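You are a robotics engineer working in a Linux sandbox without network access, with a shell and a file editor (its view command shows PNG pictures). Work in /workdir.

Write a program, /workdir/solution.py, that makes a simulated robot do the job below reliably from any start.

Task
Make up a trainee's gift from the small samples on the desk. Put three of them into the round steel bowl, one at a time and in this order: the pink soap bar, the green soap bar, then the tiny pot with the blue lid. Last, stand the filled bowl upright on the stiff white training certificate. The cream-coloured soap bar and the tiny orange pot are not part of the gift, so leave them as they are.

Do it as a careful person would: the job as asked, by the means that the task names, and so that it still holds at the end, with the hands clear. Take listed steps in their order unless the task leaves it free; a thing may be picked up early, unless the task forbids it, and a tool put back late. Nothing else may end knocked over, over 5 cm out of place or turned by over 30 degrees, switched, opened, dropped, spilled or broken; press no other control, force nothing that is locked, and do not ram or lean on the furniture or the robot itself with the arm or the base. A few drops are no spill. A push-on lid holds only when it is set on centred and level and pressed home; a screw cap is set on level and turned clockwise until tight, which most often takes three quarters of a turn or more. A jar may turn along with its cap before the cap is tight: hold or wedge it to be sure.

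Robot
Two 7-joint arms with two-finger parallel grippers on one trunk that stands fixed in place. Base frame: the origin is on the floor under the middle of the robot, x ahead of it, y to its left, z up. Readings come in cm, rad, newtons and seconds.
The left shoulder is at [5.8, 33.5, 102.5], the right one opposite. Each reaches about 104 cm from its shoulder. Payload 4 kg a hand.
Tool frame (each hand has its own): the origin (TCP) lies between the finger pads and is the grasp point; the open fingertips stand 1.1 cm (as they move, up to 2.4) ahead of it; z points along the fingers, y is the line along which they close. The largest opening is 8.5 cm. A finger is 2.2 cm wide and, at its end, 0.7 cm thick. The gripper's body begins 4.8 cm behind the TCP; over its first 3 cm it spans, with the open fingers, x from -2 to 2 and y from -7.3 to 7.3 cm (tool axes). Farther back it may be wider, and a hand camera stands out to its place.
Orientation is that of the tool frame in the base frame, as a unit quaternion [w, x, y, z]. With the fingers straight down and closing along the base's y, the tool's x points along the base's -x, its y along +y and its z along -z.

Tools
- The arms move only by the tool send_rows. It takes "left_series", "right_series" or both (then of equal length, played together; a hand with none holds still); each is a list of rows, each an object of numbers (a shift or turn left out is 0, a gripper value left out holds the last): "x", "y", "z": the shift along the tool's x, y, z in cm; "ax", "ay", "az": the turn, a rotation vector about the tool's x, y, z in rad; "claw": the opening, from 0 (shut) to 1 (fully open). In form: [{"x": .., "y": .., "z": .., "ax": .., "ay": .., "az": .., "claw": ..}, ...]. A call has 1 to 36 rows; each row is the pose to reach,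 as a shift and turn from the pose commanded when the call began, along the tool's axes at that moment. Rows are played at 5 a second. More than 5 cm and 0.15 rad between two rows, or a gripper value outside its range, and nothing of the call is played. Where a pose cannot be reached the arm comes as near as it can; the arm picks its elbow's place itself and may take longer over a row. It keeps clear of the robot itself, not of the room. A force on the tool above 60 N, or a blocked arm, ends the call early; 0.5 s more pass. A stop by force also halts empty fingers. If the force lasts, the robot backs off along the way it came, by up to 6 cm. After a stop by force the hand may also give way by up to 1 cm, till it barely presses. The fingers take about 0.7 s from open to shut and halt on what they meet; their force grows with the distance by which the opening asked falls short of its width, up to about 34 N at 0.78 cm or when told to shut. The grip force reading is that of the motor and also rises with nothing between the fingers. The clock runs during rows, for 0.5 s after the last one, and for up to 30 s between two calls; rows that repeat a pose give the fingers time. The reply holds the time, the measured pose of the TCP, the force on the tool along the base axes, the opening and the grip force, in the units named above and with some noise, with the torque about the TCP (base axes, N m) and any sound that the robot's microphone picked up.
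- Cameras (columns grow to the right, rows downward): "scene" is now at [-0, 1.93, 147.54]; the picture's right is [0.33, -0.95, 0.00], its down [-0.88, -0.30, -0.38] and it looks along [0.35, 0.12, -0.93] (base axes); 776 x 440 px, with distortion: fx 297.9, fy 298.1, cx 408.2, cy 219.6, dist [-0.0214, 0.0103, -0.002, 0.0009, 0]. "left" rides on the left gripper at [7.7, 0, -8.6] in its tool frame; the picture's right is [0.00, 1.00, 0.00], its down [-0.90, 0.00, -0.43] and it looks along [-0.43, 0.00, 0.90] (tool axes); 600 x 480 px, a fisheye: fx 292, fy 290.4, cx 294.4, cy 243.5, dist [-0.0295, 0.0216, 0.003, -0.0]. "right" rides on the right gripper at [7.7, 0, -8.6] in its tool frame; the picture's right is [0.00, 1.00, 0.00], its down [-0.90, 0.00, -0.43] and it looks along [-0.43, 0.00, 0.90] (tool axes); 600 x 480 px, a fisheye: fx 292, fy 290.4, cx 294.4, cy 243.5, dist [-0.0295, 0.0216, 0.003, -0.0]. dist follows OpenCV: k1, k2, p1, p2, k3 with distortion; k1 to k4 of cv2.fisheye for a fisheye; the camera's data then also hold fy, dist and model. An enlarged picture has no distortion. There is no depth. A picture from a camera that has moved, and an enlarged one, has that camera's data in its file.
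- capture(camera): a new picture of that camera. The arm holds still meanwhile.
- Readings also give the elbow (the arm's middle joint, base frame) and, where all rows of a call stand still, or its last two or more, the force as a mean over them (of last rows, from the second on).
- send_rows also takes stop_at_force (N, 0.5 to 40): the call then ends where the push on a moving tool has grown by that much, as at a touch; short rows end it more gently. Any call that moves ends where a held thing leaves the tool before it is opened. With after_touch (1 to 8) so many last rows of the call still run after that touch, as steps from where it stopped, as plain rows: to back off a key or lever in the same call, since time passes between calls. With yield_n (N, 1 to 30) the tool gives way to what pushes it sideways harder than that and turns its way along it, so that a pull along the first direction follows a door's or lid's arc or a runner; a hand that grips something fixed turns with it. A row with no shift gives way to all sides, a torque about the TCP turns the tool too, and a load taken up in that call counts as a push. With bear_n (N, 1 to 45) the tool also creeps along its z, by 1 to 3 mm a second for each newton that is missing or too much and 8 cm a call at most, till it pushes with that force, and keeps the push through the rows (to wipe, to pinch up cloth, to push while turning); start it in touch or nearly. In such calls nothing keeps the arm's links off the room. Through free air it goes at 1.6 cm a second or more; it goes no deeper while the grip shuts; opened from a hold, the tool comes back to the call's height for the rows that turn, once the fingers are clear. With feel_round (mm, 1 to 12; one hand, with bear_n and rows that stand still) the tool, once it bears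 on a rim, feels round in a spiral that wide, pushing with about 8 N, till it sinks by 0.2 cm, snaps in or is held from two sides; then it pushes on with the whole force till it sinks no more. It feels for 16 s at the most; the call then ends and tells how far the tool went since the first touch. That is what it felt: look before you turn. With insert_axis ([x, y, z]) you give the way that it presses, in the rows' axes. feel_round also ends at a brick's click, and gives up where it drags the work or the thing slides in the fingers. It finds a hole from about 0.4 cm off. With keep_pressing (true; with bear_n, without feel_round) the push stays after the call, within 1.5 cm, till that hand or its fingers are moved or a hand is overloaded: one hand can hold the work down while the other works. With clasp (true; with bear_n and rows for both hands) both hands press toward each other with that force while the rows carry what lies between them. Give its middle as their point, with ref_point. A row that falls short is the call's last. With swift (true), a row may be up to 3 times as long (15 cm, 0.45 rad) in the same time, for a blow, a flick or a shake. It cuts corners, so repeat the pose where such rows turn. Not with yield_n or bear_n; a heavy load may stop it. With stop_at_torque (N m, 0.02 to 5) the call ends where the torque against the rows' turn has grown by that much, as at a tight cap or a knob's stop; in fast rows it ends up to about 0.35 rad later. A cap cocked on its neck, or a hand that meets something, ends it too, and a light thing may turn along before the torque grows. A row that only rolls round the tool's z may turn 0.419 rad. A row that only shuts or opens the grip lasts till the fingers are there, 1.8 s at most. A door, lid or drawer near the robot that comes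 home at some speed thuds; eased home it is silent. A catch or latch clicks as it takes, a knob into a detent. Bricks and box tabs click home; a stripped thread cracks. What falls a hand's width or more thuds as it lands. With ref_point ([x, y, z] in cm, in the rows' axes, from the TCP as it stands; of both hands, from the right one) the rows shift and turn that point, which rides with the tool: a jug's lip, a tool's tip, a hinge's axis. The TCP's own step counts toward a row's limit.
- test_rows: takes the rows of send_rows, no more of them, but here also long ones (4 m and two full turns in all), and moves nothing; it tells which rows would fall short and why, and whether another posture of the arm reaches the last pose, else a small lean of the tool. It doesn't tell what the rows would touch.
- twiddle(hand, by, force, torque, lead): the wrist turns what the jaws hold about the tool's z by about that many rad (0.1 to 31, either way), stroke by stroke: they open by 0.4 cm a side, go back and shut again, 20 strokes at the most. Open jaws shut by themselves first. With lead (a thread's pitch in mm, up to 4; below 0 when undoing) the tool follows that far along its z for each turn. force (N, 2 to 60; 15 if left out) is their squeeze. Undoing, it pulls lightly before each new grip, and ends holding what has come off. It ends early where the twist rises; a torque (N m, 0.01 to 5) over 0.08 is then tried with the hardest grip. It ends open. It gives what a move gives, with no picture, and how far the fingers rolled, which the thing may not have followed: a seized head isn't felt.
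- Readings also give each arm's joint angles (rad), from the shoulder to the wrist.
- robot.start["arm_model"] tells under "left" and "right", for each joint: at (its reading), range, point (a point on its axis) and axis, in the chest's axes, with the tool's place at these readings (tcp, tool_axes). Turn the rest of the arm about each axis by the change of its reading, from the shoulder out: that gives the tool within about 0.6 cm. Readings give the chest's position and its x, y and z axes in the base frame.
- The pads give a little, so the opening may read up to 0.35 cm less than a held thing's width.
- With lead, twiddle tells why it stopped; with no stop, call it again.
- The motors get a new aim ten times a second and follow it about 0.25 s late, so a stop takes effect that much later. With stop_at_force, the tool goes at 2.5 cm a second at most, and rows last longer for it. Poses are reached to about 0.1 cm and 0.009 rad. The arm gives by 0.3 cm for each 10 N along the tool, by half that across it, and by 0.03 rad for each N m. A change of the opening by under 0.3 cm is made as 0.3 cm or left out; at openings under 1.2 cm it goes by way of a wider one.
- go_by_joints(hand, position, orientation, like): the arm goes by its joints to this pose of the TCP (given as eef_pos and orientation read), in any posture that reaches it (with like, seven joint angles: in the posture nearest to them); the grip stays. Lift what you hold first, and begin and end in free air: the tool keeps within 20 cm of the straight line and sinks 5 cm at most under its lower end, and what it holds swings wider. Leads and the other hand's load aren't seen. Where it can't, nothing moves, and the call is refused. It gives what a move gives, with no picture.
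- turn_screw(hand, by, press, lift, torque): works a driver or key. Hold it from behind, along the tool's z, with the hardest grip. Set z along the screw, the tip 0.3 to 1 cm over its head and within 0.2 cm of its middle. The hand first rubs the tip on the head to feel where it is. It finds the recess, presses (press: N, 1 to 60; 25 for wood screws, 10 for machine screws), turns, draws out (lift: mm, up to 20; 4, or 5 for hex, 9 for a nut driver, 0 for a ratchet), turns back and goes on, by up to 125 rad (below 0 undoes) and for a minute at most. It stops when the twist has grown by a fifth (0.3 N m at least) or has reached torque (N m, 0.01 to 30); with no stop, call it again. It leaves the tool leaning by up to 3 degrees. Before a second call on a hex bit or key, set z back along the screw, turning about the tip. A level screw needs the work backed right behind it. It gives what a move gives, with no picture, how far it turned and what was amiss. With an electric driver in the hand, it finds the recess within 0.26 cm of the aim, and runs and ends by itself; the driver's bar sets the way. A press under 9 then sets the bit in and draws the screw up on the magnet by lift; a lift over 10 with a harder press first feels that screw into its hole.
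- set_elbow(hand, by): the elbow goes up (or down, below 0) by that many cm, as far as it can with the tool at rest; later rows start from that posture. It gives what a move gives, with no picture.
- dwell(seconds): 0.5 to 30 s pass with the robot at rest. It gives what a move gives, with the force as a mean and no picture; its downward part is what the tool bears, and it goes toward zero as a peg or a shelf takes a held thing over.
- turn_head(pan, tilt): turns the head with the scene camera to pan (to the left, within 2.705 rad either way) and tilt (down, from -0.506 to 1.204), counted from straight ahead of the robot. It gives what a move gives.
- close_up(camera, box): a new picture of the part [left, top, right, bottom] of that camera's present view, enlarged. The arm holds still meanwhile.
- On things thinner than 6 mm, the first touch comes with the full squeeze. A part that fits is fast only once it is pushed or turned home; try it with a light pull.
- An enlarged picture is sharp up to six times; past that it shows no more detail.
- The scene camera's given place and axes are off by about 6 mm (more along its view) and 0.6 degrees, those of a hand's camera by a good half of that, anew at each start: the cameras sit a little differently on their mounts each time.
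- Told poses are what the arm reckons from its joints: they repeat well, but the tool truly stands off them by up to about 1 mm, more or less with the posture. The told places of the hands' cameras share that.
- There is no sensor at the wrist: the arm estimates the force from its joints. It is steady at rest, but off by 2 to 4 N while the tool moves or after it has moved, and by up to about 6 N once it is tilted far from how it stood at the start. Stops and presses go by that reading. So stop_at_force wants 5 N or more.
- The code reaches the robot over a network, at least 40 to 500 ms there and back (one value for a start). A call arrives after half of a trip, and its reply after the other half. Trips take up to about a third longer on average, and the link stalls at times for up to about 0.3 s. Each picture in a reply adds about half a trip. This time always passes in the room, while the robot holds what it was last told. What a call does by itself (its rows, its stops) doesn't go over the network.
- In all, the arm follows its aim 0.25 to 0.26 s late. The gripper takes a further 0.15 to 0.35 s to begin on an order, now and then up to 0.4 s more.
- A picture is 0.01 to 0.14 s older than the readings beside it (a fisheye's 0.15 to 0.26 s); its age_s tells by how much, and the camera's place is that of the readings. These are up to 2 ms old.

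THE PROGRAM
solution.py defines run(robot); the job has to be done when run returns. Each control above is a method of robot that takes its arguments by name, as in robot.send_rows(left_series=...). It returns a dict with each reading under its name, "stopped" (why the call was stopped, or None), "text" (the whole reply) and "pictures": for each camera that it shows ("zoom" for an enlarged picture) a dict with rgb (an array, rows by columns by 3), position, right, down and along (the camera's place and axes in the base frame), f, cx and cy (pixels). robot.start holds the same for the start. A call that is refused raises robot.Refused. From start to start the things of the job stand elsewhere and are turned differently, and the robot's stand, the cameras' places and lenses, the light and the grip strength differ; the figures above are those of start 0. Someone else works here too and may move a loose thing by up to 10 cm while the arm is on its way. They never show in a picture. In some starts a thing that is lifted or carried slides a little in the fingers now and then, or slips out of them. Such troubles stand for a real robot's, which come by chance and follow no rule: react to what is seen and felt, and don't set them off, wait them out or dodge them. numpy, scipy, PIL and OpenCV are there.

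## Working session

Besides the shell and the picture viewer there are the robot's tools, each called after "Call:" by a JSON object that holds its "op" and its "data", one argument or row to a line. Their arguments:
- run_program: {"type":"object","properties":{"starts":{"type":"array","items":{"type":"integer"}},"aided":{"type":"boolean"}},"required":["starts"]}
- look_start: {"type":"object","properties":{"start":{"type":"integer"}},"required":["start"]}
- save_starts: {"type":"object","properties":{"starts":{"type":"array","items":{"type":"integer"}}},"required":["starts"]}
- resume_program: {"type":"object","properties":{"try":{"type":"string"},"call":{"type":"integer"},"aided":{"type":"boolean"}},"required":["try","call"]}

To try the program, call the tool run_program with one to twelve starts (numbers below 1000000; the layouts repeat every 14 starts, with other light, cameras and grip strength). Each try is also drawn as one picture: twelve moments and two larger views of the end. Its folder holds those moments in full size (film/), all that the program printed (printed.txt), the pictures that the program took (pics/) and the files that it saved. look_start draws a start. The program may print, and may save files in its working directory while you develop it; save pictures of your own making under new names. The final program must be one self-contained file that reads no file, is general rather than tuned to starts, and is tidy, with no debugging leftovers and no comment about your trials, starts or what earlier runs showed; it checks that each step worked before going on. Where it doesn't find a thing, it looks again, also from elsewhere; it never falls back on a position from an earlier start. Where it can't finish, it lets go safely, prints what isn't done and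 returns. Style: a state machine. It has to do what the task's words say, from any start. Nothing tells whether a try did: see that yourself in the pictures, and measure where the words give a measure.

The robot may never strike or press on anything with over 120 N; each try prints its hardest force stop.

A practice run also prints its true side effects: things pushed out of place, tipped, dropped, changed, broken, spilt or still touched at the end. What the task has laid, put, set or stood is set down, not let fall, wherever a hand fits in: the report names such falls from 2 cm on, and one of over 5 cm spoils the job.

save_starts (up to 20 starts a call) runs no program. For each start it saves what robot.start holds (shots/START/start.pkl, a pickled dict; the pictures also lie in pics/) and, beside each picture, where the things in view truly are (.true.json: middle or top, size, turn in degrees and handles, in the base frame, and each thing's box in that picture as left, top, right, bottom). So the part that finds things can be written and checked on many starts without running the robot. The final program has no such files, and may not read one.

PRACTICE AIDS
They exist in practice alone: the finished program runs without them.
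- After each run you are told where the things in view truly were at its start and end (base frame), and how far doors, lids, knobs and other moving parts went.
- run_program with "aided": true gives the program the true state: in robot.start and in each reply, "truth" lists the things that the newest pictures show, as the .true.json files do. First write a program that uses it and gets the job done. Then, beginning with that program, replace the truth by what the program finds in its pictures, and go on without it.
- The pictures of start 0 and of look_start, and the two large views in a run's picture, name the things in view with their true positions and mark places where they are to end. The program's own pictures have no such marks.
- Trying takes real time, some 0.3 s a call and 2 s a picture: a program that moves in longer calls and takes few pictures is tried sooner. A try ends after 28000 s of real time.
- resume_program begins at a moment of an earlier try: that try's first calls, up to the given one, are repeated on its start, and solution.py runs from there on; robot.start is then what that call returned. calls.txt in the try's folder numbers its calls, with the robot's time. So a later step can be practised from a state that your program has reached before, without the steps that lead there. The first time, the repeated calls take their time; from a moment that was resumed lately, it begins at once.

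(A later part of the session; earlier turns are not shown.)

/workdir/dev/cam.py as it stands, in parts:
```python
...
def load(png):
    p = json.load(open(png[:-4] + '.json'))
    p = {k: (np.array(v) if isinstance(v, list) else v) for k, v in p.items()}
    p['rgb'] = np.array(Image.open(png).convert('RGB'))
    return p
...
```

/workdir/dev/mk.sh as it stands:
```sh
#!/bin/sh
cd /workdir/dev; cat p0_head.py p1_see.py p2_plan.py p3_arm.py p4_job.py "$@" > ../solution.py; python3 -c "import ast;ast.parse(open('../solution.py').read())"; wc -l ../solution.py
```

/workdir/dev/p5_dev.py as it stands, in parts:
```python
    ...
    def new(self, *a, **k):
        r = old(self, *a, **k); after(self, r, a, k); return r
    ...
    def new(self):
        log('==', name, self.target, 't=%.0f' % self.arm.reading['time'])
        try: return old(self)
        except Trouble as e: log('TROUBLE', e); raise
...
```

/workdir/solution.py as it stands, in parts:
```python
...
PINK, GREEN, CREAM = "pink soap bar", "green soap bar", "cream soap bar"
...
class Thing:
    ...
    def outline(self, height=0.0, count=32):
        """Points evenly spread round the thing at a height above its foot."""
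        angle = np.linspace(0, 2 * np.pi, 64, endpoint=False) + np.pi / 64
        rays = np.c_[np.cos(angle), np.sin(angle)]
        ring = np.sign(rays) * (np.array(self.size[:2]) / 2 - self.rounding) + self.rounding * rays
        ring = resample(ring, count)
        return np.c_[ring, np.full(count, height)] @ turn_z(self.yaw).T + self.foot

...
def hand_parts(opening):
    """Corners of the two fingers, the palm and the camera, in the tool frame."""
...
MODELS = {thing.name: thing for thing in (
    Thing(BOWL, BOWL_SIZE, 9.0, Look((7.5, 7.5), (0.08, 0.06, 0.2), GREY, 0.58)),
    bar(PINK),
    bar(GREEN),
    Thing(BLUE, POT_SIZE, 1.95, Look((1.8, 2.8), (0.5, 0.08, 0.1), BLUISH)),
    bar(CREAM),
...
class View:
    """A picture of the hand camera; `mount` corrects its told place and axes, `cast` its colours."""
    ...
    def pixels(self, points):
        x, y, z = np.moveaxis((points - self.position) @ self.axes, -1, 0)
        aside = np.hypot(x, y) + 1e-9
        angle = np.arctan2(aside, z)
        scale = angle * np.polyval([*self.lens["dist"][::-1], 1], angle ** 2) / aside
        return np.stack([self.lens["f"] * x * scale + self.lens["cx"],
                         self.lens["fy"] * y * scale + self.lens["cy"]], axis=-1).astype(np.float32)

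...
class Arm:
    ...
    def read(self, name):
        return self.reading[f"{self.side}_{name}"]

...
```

```bash
cd /workdir/dev; cat p4_job.py
```

```text
# ---------------------------------------------------------------- the job

HOME = np.array([57.0, 16.0, 108.0])
HOME_JOINTS = (0.25, 0.4, 0.0, 1.25, 0.0, 1.5, -0.3)
PARKING = np.array([36.0, -42.0, 114.0])
SEARCH_SPOTS = ((62, 16), (36, 10), (62, -10), (62, 42), (38, 38), (76, 0), (76, 30))
SEARCH_MANNERS = ((38, 0.0), (28, 1.2), (28, -1.2))  # (distance, swing), taken in turn
SAFE_Z = 87.0
HOVER = 10.0
MOST_TROUBLES = 6


class Job:
    """The state machine. A state is a method that returns the next state, or raises Trouble."""

    def __init__(self, robot):
        self.robot = robot
        self.arm = Arm(robot, "left")
        self.mount = np.zeros(6)
        self.casts = []                     # the colour cast of each picture
        self.things = {}                    # where each thing was last seen or put
        self.seen = []                      # names of the things in the newest picture
        self.unseen = set()                 # names of those that a search did not find again
        self.doubted = {}                   # places that a look from close by did not bear out
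        self.target = None                  # name of the thing to move
        self.grip = None                    # how it is taken up
        self.held = None                    # the thing in the fingers, as it lay at that grip
        self.carry_z = None                 # the height of the hand that carries it
        self.release = self.landing = None  # how it is set down, and where it then lies
        self.placed = set()
        self.fallen = set()
        self.shunned = defaultdict(list)    # yaws of grips that did not work
        self.troubles = Counter()
        self.resume = self.prepare

    def run(self):
        state = self.prepare
        while state is not None:
            try:
                state = state()
            except (Trouble, self.robot.Refused) as trouble:
                print(f"{state.__name__}: {trouble}")
                self.troubles[self.target] += 1
                if state == self.give_up:
                    return
                state = self.recover if self.troubles[self.target] <= MOST_TROUBLES else self.give_up

    # states

    def prepare(self):
        """Park the right arm out of the way and bring the left one over the desk."""
        right, mirror = Arm(self.robot, "right"), [1, -1, 1]
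        right.set_opening(FULL_OPENING)
        swing = bearing(right.place * mirror) - bearing(PARKING * mirror)
        stopped = right.move(PARKING, right.attitude + [swing, 0, 0])
        if stopped and right.place[1] > -25:
            raise Trouble(f"the right arm is in the way: {stopped}")
        self.arm.take_posture(HOME, HOME_JOINTS)
        self.resume = self.calibrate
        return self.calibrate

    def calibrate(self):
        """See the same things from three sides, which tells how the camera sits on its mount."""
        looks = self.look()
        if BOWL not in self.things:
            self.find(BOWL)
        for swing in (1.4, -1.4):
            looks += self.look_at(self.things[BOWL].crown, 22, swing)
        self.mount = fit_mount(looks)
        self.resume = self.review
        return self.review

    def review(self):
        """Check how the last step came out, and choose the next thing to move."""
        self.find(BOWL)
        if self.target in GIFT and self.target not in self.seen and not self.search(self.target):
            self.unseen.add(self.target)
        for name in GIFT:
            if not self.is_in_bowl(name):
                self.placed.discard(name)
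            if name not in self.placed:
                self.target = name
                if not self.is_in_bowl(name) or self.can_set_anew():
                    return self.approach
                self.placed.add(name)
        self.target = BOWL
        if not self.search(CARD):
            if CARD not in self.things:
                raise Trouble(f"the {CARD} is nowhere to be seen")
            self.unseen.add(CARD)
        if BOWL in self.placed and self.bowl_offset() < 2.0:
            return self.finish
        return self.approach

    def approach(self):
        """Hover over the target until it is seen to lie where the grip was planned."""
        if self.target not in self.things:
            self.find(self.target)
        for _ in range(4):
            expected = self.things[self.target]
            self.hover()
            self.look()
            if self.target not in self.seen:
                self.find(self.target)
            if apart(expected, self.things[self.target]) < 0.7:
                self.hover()
                return self.grasp
        raise Trouble(f"the {self.target} does not stay in one place")

    def grasp(self):
        """Go down round the target, make sure that it is there, and shut the fingers on it."""
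        grip = self.grip
        self.shunned[self.target].append(grip.attitude[0])
        self.go(grip.place, grip.attitude, speed=0.6, touch=8)
        if not self.has_stayed(self.target):
            raise Trouble(f"the {self.target} is not between the fingers")
        self.arm.set_opening(0)
        if not -0.34 < self.arm.width - grip.width < 0.3 + 1.5 * abs(grip.attitude[1]):
            raise Trouble(f"the fingers have not caught the {self.target} well")
        self.shunned[self.target].pop()
        self.held = centred(self.things[self.target], grip)
        return self.carry_bowl if self.target == BOWL else self.carry_sample

    def carry_sample(self):
        """Bring the sample over a free spot in the bowl, and make sure that the bowl is still there."""
        self.carry_z = self.grip.place[2] + HOVER + 0.5
        self.go([*self.grip.place[:2], self.carry_z], speed=2.0)
        for _ in range(4):
            contents = [other for other in self.contents() if other.name != self.target]
            plan = plan_release(self.held, self.grip, self.things[BOWL], contents, self.target != GIFT[-1])
            if plan is None:
                raise Trouble(f"there is no room for the {self.target} in the bowl")
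            self.release, self.landing = plan
            self.go(self.release.place + (HOVER - 0.5) * UP, self.release.attitude, speed=2.5)
            if self.has_stayed(BOWL):
                return self.set_down
            self.find(BOWL)
        raise Trouble(f"the {BOWL} does not stay in one place")

    def carry_bowl(self):
        """Bring the bowl over the certificate's middle, just clear of what lies on the way."""
        self.landing = replace(self.held, foot=self.things[CARD].crown)
        self.release = replace(self.grip, place=self.grip.place + self.landing.foot - self.held.foot)
        way = np.linspace(self.held.foot, self.landing.foot, 30)
        passed = [other.top for other in self.things.values() if other.name in SAMPLES
                  and not self.is_in_bowl(other.name) and other.gap(way).min() < BOWL_SIZE[0] / 2 + 0.3]
        lift = max([top + 2.5 for top in passed] + [self.things[CARD].top + 4.3]) - self.held.foot[2]
        self.carry_z = self.grip.place[2] + lift
        self.go([*self.grip.place[:2], self.carry_z], speed=1.0)
        if measure_sag(self.take_view(), replace(self.held, foot=self.held.foot + lift * UP)) > 2.0:
            raise Trouble(f"the {BOWL} has slid down in the fingers")
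        self.go([*self.release.place[:2], self.carry_z], speed=1.5)
        return self.set_down

    def set_down(self):
        """Lower the held thing until it rests at the planned height, then let go and rise."""
        if not self.lower(self.release):
            raise Trouble(f"something is in the way under the {self.target}")
        self.let_go(self.release.opening, self.landing)
        self.placed.add(self.target)
        return self.review

    def recover(self):
        """Put back what is held, clear the desk and start the step anew, at times with a fresh search."""
        self.put_back()
        if self.target in GIFT and self.troubles[self.target] % 4 == 0:
            self.things.pop(self.target, None)
        self.arm.take_posture(HOME, HOME_JOINTS)
        return self.resume

    def finish(self):
        self.go(HOME, np.zeros(3))
        print("The gift is made up and stands on the certificate.")
        for name in sorted(self.unseen):
            print(f"Not confirmed: the {name} could not be seen at its place.")

    def give_up(self):
        undone = [f"the {name} is not in the bowl" for name in GIFT if not self.is_in_bowl(name)]
        print("Not done: " + "; ".join(undone + [f"the bowl is not known to stand on the {CARD}"]) + ".")
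        self.put_back()
        self.go(HOME, np.zeros(3))

    # what is where

    def is_in_bowl(self, name):
        return name in self.things and BOWL in self.things and self.things[BOWL].gap(self.things[name].foot) < 0

    def contents(self):
        return [self.things[name] for name in SAMPLES if self.is_in_bowl(name)]

    def bowl_offset(self):
        return np.linalg.norm((self.things[BOWL].foot - self.things[CARD].foot)[:2])

    def note(self, thing):
        """Record where a thing is; what lies in the bowl moves with the bowl."""
        if thing.name == BOWL:
            for other in self.contents():
                self.things[other.name] = replace(other, foot=other.foot + thing.foot - self.things[BOWL].foot)
        self.things[thing.name] = thing

    # looking

    def take_view(self):
        """A new picture, without the parts that the hand and its load cover."""
        picture = self.robot.capture(camera="left")["pictures"]["left"]
        self.casts.append(colour_cast(picture))
        view = View(picture, self.mount, np.median(self.casts, axis=0))
        parts = list(zip(hand_parts(self.arm.width), (6, 6, 1)))
        if self.held is not None and self.target != BOWL:
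            load = np.vstack([self.held.outline(-1.0), self.held.outline(self.held.size[2] + 0.5)])
            parts.append(((load - self.grip.place) @ tool_axes(self.grip.attitude), 9))
        for part, margin in parts:
            view.hide(self.arm.place + part @ self.arm.axes.T, margin)
        return view

    def look(self):
        """Take a picture and note where it shows things. Returns pairs of (view, thing seen)."""
        view, self.seen = self.take_view(), []
        for name, model in MODELS.items():
            if self.held is not None and name == self.target:
                continue
            view.bowl = None if name == BOWL else self.things.get(BOWL)
            toppled = TOPPLED.get(name, []) if name in self.fallen else []
            thing = locate(view, [model, *toppled], self.things)
            if thing is None:
                continue
            doubles = [other.name for other in self.things.values() if other.name != name
                       and {name, other.name} <= set(SAMPLES) and apart(thing, other) < 2.0]
            if not any(double in self.seen for double in doubles):
                for double in doubles:
                    del self.things[double]
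                self.note(thing)
                self.seen.append(name)
                self.unseen.discard(name)
        view.bowl = None
        return [(view, self.things[name]) for name in self.seen]

    def look_at(self, spot, distance, swing=0.0):
        self.rise()
        pose = plan_look(spot, distance, swing)
        if pose is not None:
            self.go(*pose, opening=FULL_OPENING if self.held is None else None)
        return self.look()

    def search(self, name):
        """Look for a thing: from over its last place, from round about there, then all over the desk."""
        stands = []
        if name in self.things:
            spot, distance = self.things[name].crown, 36 if name == CARD else 26
            stands += [(spot, distance, 0.0), (spot, distance + 8, 1.3)]
            stands += [(spot + turn_z(heading) @ [10, 0, 0], distance + 4, 0.0) for heading in (2.1, 0, -2.1)]
        manner = SEARCH_MANNERS[self.troubles[self.target] % len(SEARCH_MANNERS)]
        stands += [(np.array([x, y, DESK_Z]), *manner) for x, y in SEARCH_SPOTS]
        for stand in stands:
            self.look_at(*stand)
            if name in self.seen:
                return True
        return False

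    def find(self, name):
        if not self.search(name):
            raise Trouble(f"the {name} is nowhere to be seen")

    def has_stayed(self, name):
        """Check from close by that a thing is at its place, unless it was found there after a like doubt."""
        thing, doubted = self.things[name], self.doubted.pop(name, None)
        if doubted is not None and apart(thing, doubted) < 0.7:
            return True
        view = self.take_view()
        view.bowl = None if name == BOWL else self.things[BOWL]
        again = sight(view, thing)
        if again.support > 0.65 and apart(again.thing, thing) < 0.7 and not is_another_bar(again):
            return True
        self.doubted[name] = thing
        return False

    # moving

    def go(self, place, attitude=None, opening=None, speed=3.0, touch=None):
        stopped = self.arm.move(place, attitude, opening, speed, touch)
        self.check_hold(stopped)
        if stopped:
            raise Trouble(stopped)

    def check_hold(self, stopped):
        """If the load has slipped out, it is taken to lie under the hand until it is seen."""
        if self.held is not None and (self.arm.width < self.grip.width / 4 or "left the tool" in str(stopped)):
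            foot = self.held.foot + self.arm.place - self.grip.place
            self.note(replace(self.held, foot=np.array([*foot[:2], DESK_Z])))
            self.held = None
            self.fallen.add(self.target)
            raise Trouble(f"the {self.target} has slipped out of the fingers")

    def rise(self):
        if self.arm.place[2] < SAFE_Z - 1:
            self.go([*self.arm.place[:2], max(SAFE_Z, self.arm.place[2] + 8)], speed=1.5)

    def plan_grip(self):
        thing, shunned = self.things[self.target], self.shunned[self.target]
        obstacles = [Wall(other) if other.name == BOWL and self.is_in_bowl(self.target) else other
                     for other in self.things.values() if other is not thing and other.top > thing.foot[2] + 0.6]
        if self.target == BOWL:
            return plan_rim_grip(thing, self.things[CARD], obstacles, shunned)
        return plan_pick(thing, obstacles, shunned)

    def can_set_anew(self):
        """Whether a sample that has slipped into the bowl can be taken up and set down properly."""
        return self.target in self.seen and self.troubles[self.target] <= 2 and self.plan_grip() is not None

    def hover(self):
        self.grip = self.plan_grip()
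        if self.grip is None:
            raise Trouble(f"there is no room for the hand at the {self.target}")
        self.go(self.grip.place + HOVER * UP, self.grip.attitude, self.grip.opening)

    def lower(self, grip):
        """Lower the held thing till it bears on something; an early touch has to come twice.

        Tells whether the hand is then as low as the grip, but for what the thing may have slid.
        """
        height = np.inf
        for _ in range(4):
            self.check_hold(self.arm.move(grip.place - 1.0 * UP, grip.attitude, speed=0.4, touch=6))
            before, height = height, self.arm.place[2] - grip.place[2]
            if height < 1.0 or height > before - 0.3:
                break
        return height < (3.5 if self.target == BOWL else 2.0)

    def let_go(self, opening, lying):
        self.arm.set_opening(opening)
        self.held = None
        self.note(lying)
        self.rise()

    def put_back(self):
        """Empty the hand, setting its load down where it was taken up, and rise clear of the desk."""
        if self.held is None:
            if self.grip is not None and self.arm.width < self.grip.opening - 0.5:
                self.arm.set_opening(self.grip.opening)
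            self.rise()
            return
        self.go([*self.arm.place[:2], self.carry_z], speed=1.5)
        self.go([*self.grip.place[:2], self.carry_z], self.grip.attitude, speed=1.5)
        self.lower(self.grip)
        self.let_go(self.grip.opening, self.held)


def run(robot):
    Job(robot).run()
```

```bash
cd /workdir; ls; ls -d */ | head -50; ls runs 2>/dev/null | tail -20; cat dev/rep.py; cat dev/p5_dev.py
```

```text
__pycache__
dev
m.png
m2.png
m_left0.png
m_left1.png
m_scene0.png
m_scene1.png
pics
runs
shots
solution.py
start0
tmp_hang.png
tmp_odd.png
__pycache__/
dev/
pics/
runs/
shots/
start0/
015_start24
015_start25
015_start26
015_start27
016_start28
016_start29
016_start30
016_start31
017_start32
017_start33
017_start34
017_start35
018_start40
018_start41
018_start42
018_start43
018_start44
018_start45
018_start46
018_start47
import sys,glob,re
for f in sorted(sum([glob.glob('/workdir/runs/%s*/log.txt'%p) for p in sys.argv[1:]],[])):
    L=open(f).read().split('\n'); name=f.split('/')[-2]
    pics=sum(l.startswith('  pic') for l in L)
    print(name,'pics',pics,[l.strip() for l in L if l.startswith('  mount')],[l.strip() for l in L if l.startswith('  sag')])
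    st=[re.search(r'(True|False) (\w\w).*view (\S+) sup (\S+)',l).groups() for l in L if l.startswith('  stayed')]
    print('    stayed',' '.join('%s%s %s/%s'%('' if a=='True' else 'NO-',b,c[1:] if c<'1' else 1,d[1:] if d<'1' else 1) for a,b,c,d in st))
    cur=None; hs=[]
    for l in L:
        if l.startswith('=='): cur=l.split()[1]
        elif cur=='set_down' and l.startswith('  move') and re.search(r'w (\S+) stopped',l): hs.append('%.1f'%(float(re.search(r'off \[(.*?)\]',l).group(1).split()[2])-1))
        if l.startswith(('TROUBLE','INJECT')): print("    ",cur,l[:150].replace("TROUBLE ",""))
    print('    touch',*hs)


# ---- development logging
import pickle, functools
LOG = open('log.txt', 'w'); SHOTS = []
np.set_printoptions(precision=2, suppress=True, linewidth=200)
def log(*a): print(*a, file=LOG, flush=True)
def d(t): return '%s(%.1f %.1f %.1f %.0f)' % (t.name.replace('pot with the ', '')[:5] + ('' if t.look is MODELS[t.name].look else '*%.1f' % t.size[2]), *t.foot, np.degrees(wrap(t.yaw, np.pi)))
def hook(cls, name, after):
    old = getattr(cls, name)
    @functools.wraps(old)
    def new(self, *a, **k):
        r = old(self, *a, **k); after(self, r, a, k); return r
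    setattr(cls, name, new)
def state(name):
    old = getattr(Job, name)
    @functools.wraps(old)
    def new(self):
        log('==', name, self.target, 't=%.0f' % self.arm.reading['time'])
        try: return old(self)
        except Trouble as e: log('TROUBLE', e); raise
    setattr(Job, name, new)
for n in 'prepare calibrate review approach grasp carry_sample carry_bowl set_down recover finish give_up'.split(): state(n)
hook(Arm, 'move', lambda s, r, a, k: log('  move', s.place.round(1), s.attitude.round(2), 'off', (s.place - a[0]).round(1), 'w', s.width, (r or '')[:70]))
hook(Arm, 'set_opening', lambda s, r, a, k: log('  opening', a[0], s.width))
def shot(s, v, a, k):
    SHOTS.append(dict(pic=v.lens, place=s.arm.place, axes=s.arm.axes, width=s.arm.width, mount=s.mount, clear=v.clear.copy(), target=s.target,
                      things={n: dict(foot=t.foot, yaw=t.yaw, size=t.size) for n, t in s.things.items()}, held=s.held is not None)); log('  pic', len(SHOTS) - 1)
hook(Job, 'take_view', shot)
hook(Job, 'look', lambda s, r, a, k: log('  seen', *[d(s.things[n]) for n in s.seen]))
hook(Job, 'calibrate', lambda s, r, a, k: log('  mount', s.mount[:3], s.mount[3:] * 57.3))
hook(Job, 'carry_sample', lambda s, r, a, k: log('  landing', d(s.landing)))
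_sight = sight; LAST = []
def sight(*a, **k):
    LAST[:] = [_sight(*a, **k)]; return LAST[0]
hook(Job, 'has_stayed', lambda s, r, a, k: log('  stayed', r, a[0], 'view %.2f sup %.2f' % (LAST[0].in_view, LAST[0].support), LAST[0].thing.foot - s.things[a[0]].foot))
_sag = measure_sag
def measure_sag(*a):
    r = _sag(*a); log('  sag %.2f' % r); return r
def run(robot):
    job = Job(robot)
    try: job.run()
    finally:
        log('END', *[d(t) for t in job.things.values()]); pickle.dump(SHOTS, open('shots.pkl', 'wb'))
```

```bash
cd /workdir/runs; for r in 018_start42 018_start44; do echo $r; ls $r $r/film; grep -n -A14 "carry_sample green" $r/log.txt | cut -c1-220; sed -n '/set_down green/,/approach/p' $r/log.txt | cut -c1-260; done
```

```text
018_start42
018_start42:
calls.txt
film
film.png
log.txt
pics
printed.txt
shots.pkl
solution.py

018_start42/film:
00_0s.png
01_20s.png
02_41s.png
03_55s.png
04_68s.png
05_82s.png
06_104s.png
07_119s.png
08_140s.png
09_157s.png
10_189s.png
11_203s.png
52:== carry_sample green soap bar t=93
53-  move [68.1  4.1 88.2] [-1.57  0.   -0.  ] off [-0.  -0.1  0. ] w 5.2 
54-  move [51.7 24.7 88.5] [-0.17 -0.19  0.  ] off [ 0.   0.1 -0. ] w 5.2 
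55-  pic 10
56-  stayed True steel bowl view 0.69 sup 1.00 [0.06 0.   0.  ]
57-  landing green(51.6 24.1 75.8 -10)
58-== set_down green soap bar t=100
59-  move [51.8 24.6 80.3] [-0.18 -0.2  -0.01] off [ 0.  -0.1  2.3] w 5.2 stopped in row 9 (left hand): the force on the tool changed by as much
60-  move [51.8 24.6 80.3] [-0.18 -0.2  -0.01] off [ 0.1 -0.   2.3] w 5.2 stopped in row 3 (left hand): the force on the tool changed by as much
61-  opening 6.2 6.2
62-  move [51.7 24.6 88.3] [-0.18 -0.2   0.  ] off [-0.1  0.   0. ] w 6.2 
63-== review green soap bar t=113
64-  move [ 50.1  25.9 100. ] [-0.17  0.    0.  ] off [-0.   0.   0.1] w 8.52 
65-  pic 11
66-  seen steel(55.3 25.0 75.0 0) pink (59.1 24.5 75.8 80) green(51.9 24.1 75.8 -10) blue (68.1 14.1 75.0 0) cream(57.1 44.1 75.0 90) train(31.0 4.1 75.0 -89)
== set_down green soap bar t=100
  move [51.8 24.6 80.3] [-0.18 -0.2  -0.01] off [ 0.  -0.1  2.3] w 5.2 stopped in row 9 (left hand): the force on the tool changed by as much
  move [51.8 24.6 80.3] [-0.18 -0.2  -0.01] off [ 0.1 -0.   2.3] w 5.2 stopped in row 3 (left hand): the force on the tool changed by as much
  opening 6.2 6.2
  move [51.7 24.6 88.3] [-0.18 -0.2   0.  ] off [-0.1  0.   0. ] w 6.2 
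== review green soap bar t=113
  move [ 50.1  25.9 100. ] [-0.17  0.    0.  ] off [-0.   0.   0.1] w 8.52 
  pic 11
  seen steel(55.3 25.0 75.0 0) pink (59.1 24.5 75.8 80) green(51.9 24.1 75.8 -10) blue (68.1 14.1 75.0 0) cream(57.1 44.1 75.0 90) train(31.0 4.1 75.0 -89)
== approach pot with the blue lid t=115
018_start44
018_start44:
calls.txt
film
film.png
log.txt
pics
printed.txt
shots.pkl
solution.py

018_start44/film:
00_0s.png
01_17s.png
02_33s.png
03_48s.png
04_61s.png
05_75s.png
06_89s.png
07_102s.png
08_118s.png
09_134s.png
10_149s.png
11_162s.png
52:== carry_sample green soap bar t=75
53-  move [68.1  9.1 88.1] [-1.57  0.   -0.  ] off [ 0.1 -0.  -0.1] w 5.2 
54-  move [49.3 26.7 88.5] [0.76 0.2  0.  ] off [-0.  0.  0.] w 5.2 
55-  pic 10
56-  stayed True steel bowl view 0.69 sup 0.98 [ 0.   -0.02  0.  ]
57-  landing green(49.0 27.1 75.8 44)
58-== set_down green soap bar t=83
59-  move [49.4 26.7 80.3] [0.76 0.2  0.  ] off [0.  0.  2.3] w 5.2 stopped in row 9 (left hand): the force on the tool changed by as much
60-  move [49.3 26.7 80.2] [ 0.76  0.2  -0.  ] off [-0.   0.   2.3] w 5.2 stopped in row 3 (left hand): the force on the tool changed by as much
61-  opening 6.2 6.24
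62-  move [49.3 26.6 88.3] [ 0.76  0.2  -0.  ] off [ 0.1 -0.1  0.1] w 6.24 
63-== review green soap bar t=94
64-  move [47.3 28.9 99.8] [-0.12 -0.   -0.  ] off [-0.   0.1 -0. ] w 8.52 
65-  pic 11
66-  seen steel(52.5 28.3 75.0 0) pink (55.2 30.7 75.8 -47) green(49.2 27.4 75.8 44) cream(57.0 49.1 75.0 -90) train(32.9 22.7 75.0 86)
== set_down green soap bar t=83
  move [49.4 26.7 80.3] [0.76 0.2  0.  ] off [0.  0.  2.3] w 5.2 stopped in row 9 (left hand): the force on the tool changed by as much
  move [49.3 26.7 80.2] [ 0.76  0.2  -0.  ] off [-0.   0.   2.3] w 5.2 stopped in row 3 (left hand): the force on the tool changed by as much
  opening 6.2 6.24
  move [49.3 26.6 88.3] [ 0.76  0.2  -0.  ] off [ 0.1 -0.1  0.1] w 6.24 
== review green soap bar t=94
  move [47.3 28.9 99.8] [-0.12 -0.   -0.  ] off [-0.   0.1 -0. ] w 8.52 
  pic 11
  seen steel(52.5 28.3 75.0 0) pink (55.2 30.7 75.8 -47) green(49.2 27.4 75.8 44) cream(57.0 49.1 75.0 -90) train(32.9 22.7 75.0 86)
== approach pot with the blue lid t=96
```

```bash
cd /workdir/runs; cat 018_start42/calls.txt | sed -n 25,45p | cut -c1-200; ls 018_start42/pics | head -50; python3 - <<'E'
from PIL import Image
import pickle
im=Image.open('018_start42/film/06_104s.png'); print(im.size)
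S=pickle.load(open('018_start42/shots.pkl','rb'))
a=Image.fromarray(S[10]['pic']['rgb']); b=Image.fromarray(S[11]['pic']['rgb'])
W=Image.new('RGB',(1200,480+im.size[1]))
W.paste(a,(0,0)); W.paste(b,(600,0)); W.paste(im,(0,480)); W.save('/workdir/tmp_early.png')
E
```

```text
25 76.3 s send_rows
26 76.7 s capture
27 81.2 s send_rows
28 81.7 s capture
29 84.6 s send_rows
30 89.8 s send_rows
31 90.3 s capture
32 93.0 s send_rows
33 95.4 s send_rows
34 99.8 s send_rows
35 100.3 s capture
36 104.4 s send_rows
37 107.2 s send_rows
38 108.8 s send_rows
39 110.7 s send_rows
40 113.1 s send_rows
41 115.1 s send_rows
42 115.5 s capture
43 119.1 s send_rows
44 119.6 s capture
45 123.4 s send_rows
000_left.json
000_left.png
000_right.json
000_right.png
000_scene.json
000_scene.png
005_left.json
005_left.png
008_left.json
008_left.png
012_left.json
012_left.png
015_left.json
015_left.png
018_left.json
018_left.png
022_left.json
022_left.png
027_left.json
027_left.png
036_left.json
036_left.png
038_left.json
038_left.png
043_left.json
043_left.png
048_left.json
048_left.png
057_left.json
057_left.png
060_left.json
060_left.png
064_left.json
064_left.png
069_left.json
069_left.png
077_left.json
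077_left.png
079_left.json
079_left.png
082_left.json
082_left.png
085_left.json
085_left.png
089_left.json
089_left.png
096_left.json
096_left.png
098_left.json
098_left.png
(640, 400)
```

View /workdir/tmp_early.png

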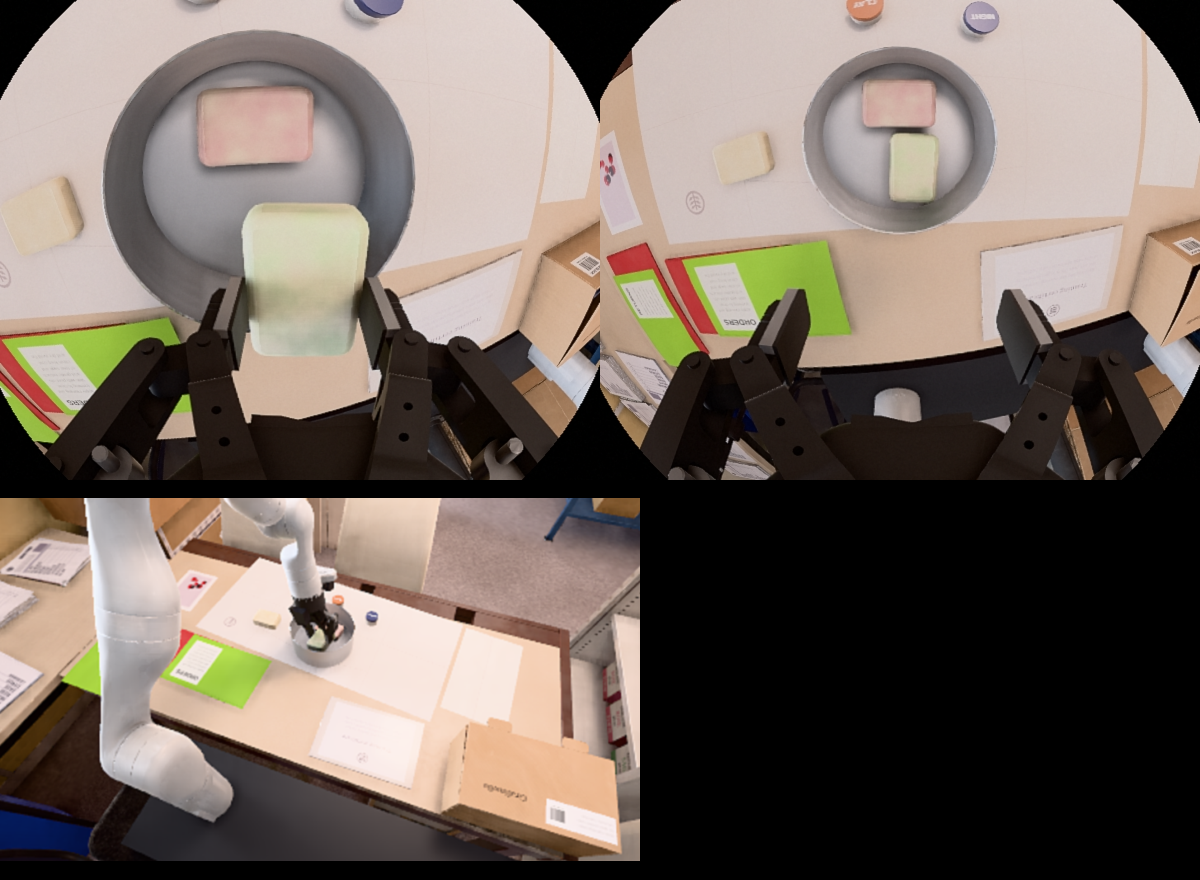

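```bash
cd /workdir/dev; ./mk.sh; cat > e30.py <<'E'
import sys,pickle; sys.path.insert(0,'/workdir')
from solution import *
from PIL import Image
tiles=[]
for run,gi,hi in (('018_start42',9,10),('018_start44',9,10),('018_start40',9,10),('018_start41',9,10)):
    S=pickle.load(open(f'/workdir/runs/{run}/shots.pkl','rb'))
    hi=[i for i,s in enumerate(S) if s['held'] and s['target']==GREEN][-1]; gi=hi-1
    g,h=S[gi],S[hi]
    t=g['things'][GREEN]; th=replace(MODELS[GREEN],foot=t['foot'],yaw=t['yaw'])
    v=View(h['pic'],h['mount'],np.zeros(3))
    im=np.ascontiguousarray(h['pic']['rgb'].copy())
    for hh in (0,2.4):
        loc=(th.outline(hh,60)-g['place'])@g['axes']
        p=v.pixels(h['place']+loc@h['axes'].T)
        for q in p: cv2.circle(im,(int(q[0]),int(q[1])),1,(255,0,0) if hh else (0,0,255),-1)
    print(run,gi,hi,((th.foot-g['place'])@g['axes']).round(2))
    for part in hand_parts(h['width'])[:2]:
        for q in v.pixels(h['place']+part@h['axes'].T): cv2.circle(im,(int(q[0]),int(q[1])),2,(0,255,255),-1)
    tiles.append(im)
Image.fromarray(np.vstack([np.hstack(tiles[:2]),np.hstack(tiles[2:])])).save('/workdir/tmp_early.png')
E
python3 e30.py; python3 rep.py 018 | grep -E "start|touch"
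```

```text
1108 ../solution.py
018_start42 9 10 [0.04 0.   2.63]
018_start44 9 10 [0.05 0.   2.66]
018_start40 9 10 [-0.01  0.    2.67]
018_start41 9 10 [-0.56 -0.01  2.55]
018_start40 pics 22 ['mount [-0.09 -0.19  0.52] [-0.43  0.08 -0.08]'] ['sag 0.50']
    touch 0.1 0.1 0.1 0.1
018_start41 pics 22 ['mount [-0.31  0.26  0.46] [-0.05  0.07 -0.19]'] ['sag 1.02']
    touch 0.4 0.5 0.1 0.1
018_start42 pics 22 ['mount [-0.46  0.04 -0.13] [-0.    0.09 -0.27]'] ['sag 0.97']
    touch 0.5 1.3 1.3 0.4 0.1
018_start43 pics 22 ['mount [-0.18  0.53 -0.68] [-0.09 -0.04  0.04]'] ['sag 0.51']
    touch 0.0 0.1 0.1 0.0
018_start44 pics 22 ['mount [0.1  0.05 0.12] [-0.14  0.34  0.01]'] ['sag 0.84']
    touch 0.1 1.3 1.3 0.1 0.0
018_start45 pics 27 ['mount [-0.06  0.27 -0.25] [ 0.13 -0.07 -0.05]'] ['sag 0.93']
    touch 0.1 0.3 0.0 0.2
018_start46 pics 22 ['mount [-0.14  0.28  0.05] [ 0.   -0.13 -0.03]'] ['sag 1.09']
    touch 0.1 0.0 0.1 0.0
018_start47 pics 22 ['mount [-0.   -0.5  -0.48] [-0.05 -0.2   0.1 ]'] ['sag 1.00']
    touch 0.1 0.0 0.2 0.0
```

View /workdir/tmp_early.png

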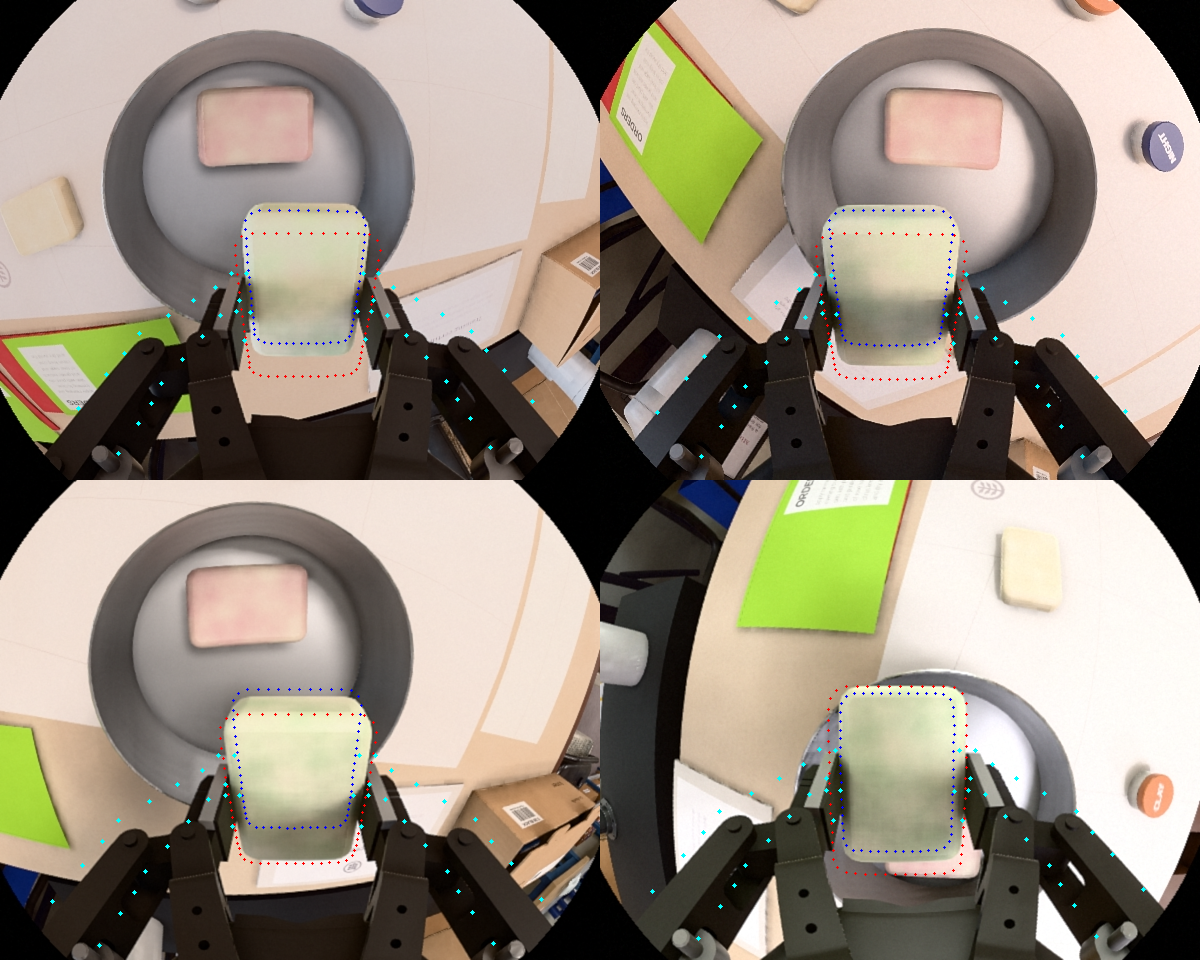

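```bash
cd /workdir/dev; ./mk.sh; cd ..; python3 -m pyflakes solution.py 2>&1 | head; awk 'length>120{print FILENAME": "FNR": "length}' solution.py; grep -n -iE "open\(|pickle|truth|trial run|start [0-9]|debug|TODO|earlier" solution.py; grep -n "#" solution.py; python3 - <<'E'
import ast,re
src=open('/workdir/solution.py').read()
t=ast.parse(src)
names=set()
for n in ast.walk(t):
    if isinstance(n,(ast.FunctionDef,ast.ClassDef)): names.add(n.name)
    if isinstance(n,ast.Name) and isinstance(n.ctx,ast.Store): names.add(n.id)
    if isinstance(n,ast.alias): names.add(n.asname or n.name)
    if isinstance(n,ast.Attribute) and isinstance(n.ctx,ast.Store): names.add(n.attr)
print([n for n in names if len(re.findall(r'\b'+re.escape(n)+r'\b',src))<2])
E
```

```text
1108 ../solution.py
python3.13: No module named pyflakes
43:# ---------------------------------------------------------------- geometry
186:    # (half width, out from the pad, back from the tip)
208:# ---------------------------------------------------------------- seeing
210:# Colours are logarithmic and relative to white paper. Pallor runs from green over cream to pink.
222:    band: tuple                 # heights over its foot between which its outline is taken
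223:    step: tuple                 # the step in light, warmth or tint that counts as an edge
224:    bounds: dict                # channel: the range of its own colour
225:    least_seen: float = 0.65    # share of its outline that has to show
253:# After a fall, a bar may also stand on its edge, and the pot may lie on its side or on its lid.
339:    in_view: float      # share of its outline that is in clear view
340:    support: float      # share of that which shows as an edge
341:    sharpness: float    # the mean strength of the edge there
342:    contrast: float     # share of that beyond which lies another colour
343:    colour: np.ndarray  # plain white if all of it is clipped
468:            return sighting.support > 0.72  # a bar that is as light as the paper has faint edges
533:# ---------------------------------------------------------------- planning
684:# ---------------------------------------------------------------- the arm
760:# ---------------------------------------------------------------- the job
766:SEARCH_MANNERS = ((38, 0.0), (28, 1.2), (28, -1.2))  # (distance, swing), taken in turn
779:        self.casts = []                     # the colour cast of each picture
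780:        self.things = {}                    # where each thing was last seen or put
781:        self.seen = []                      # names of the things in the newest picture
782:        self.unseen = set()                 # names of those that a search did not find again
783:        self.doubted = {}                   # places that a look from close by did not bear out
784:        self.target = None                  # name of the thing to move
785:        self.grip = None                    # how it is taken up
786:        self.held = None                    # the thing in the fingers, as it lay at that grip
787:        self.carry_z = None                 # the height of the hand that carries it
788:        self.release = self.landing = None  # how it is set down, and where it then lies
791:        self.shunned = defaultdict(list)    # yaws of grips that did not work
807:    # states
942:    # what is where
960:    # looking
1036:    # moving
[]
```

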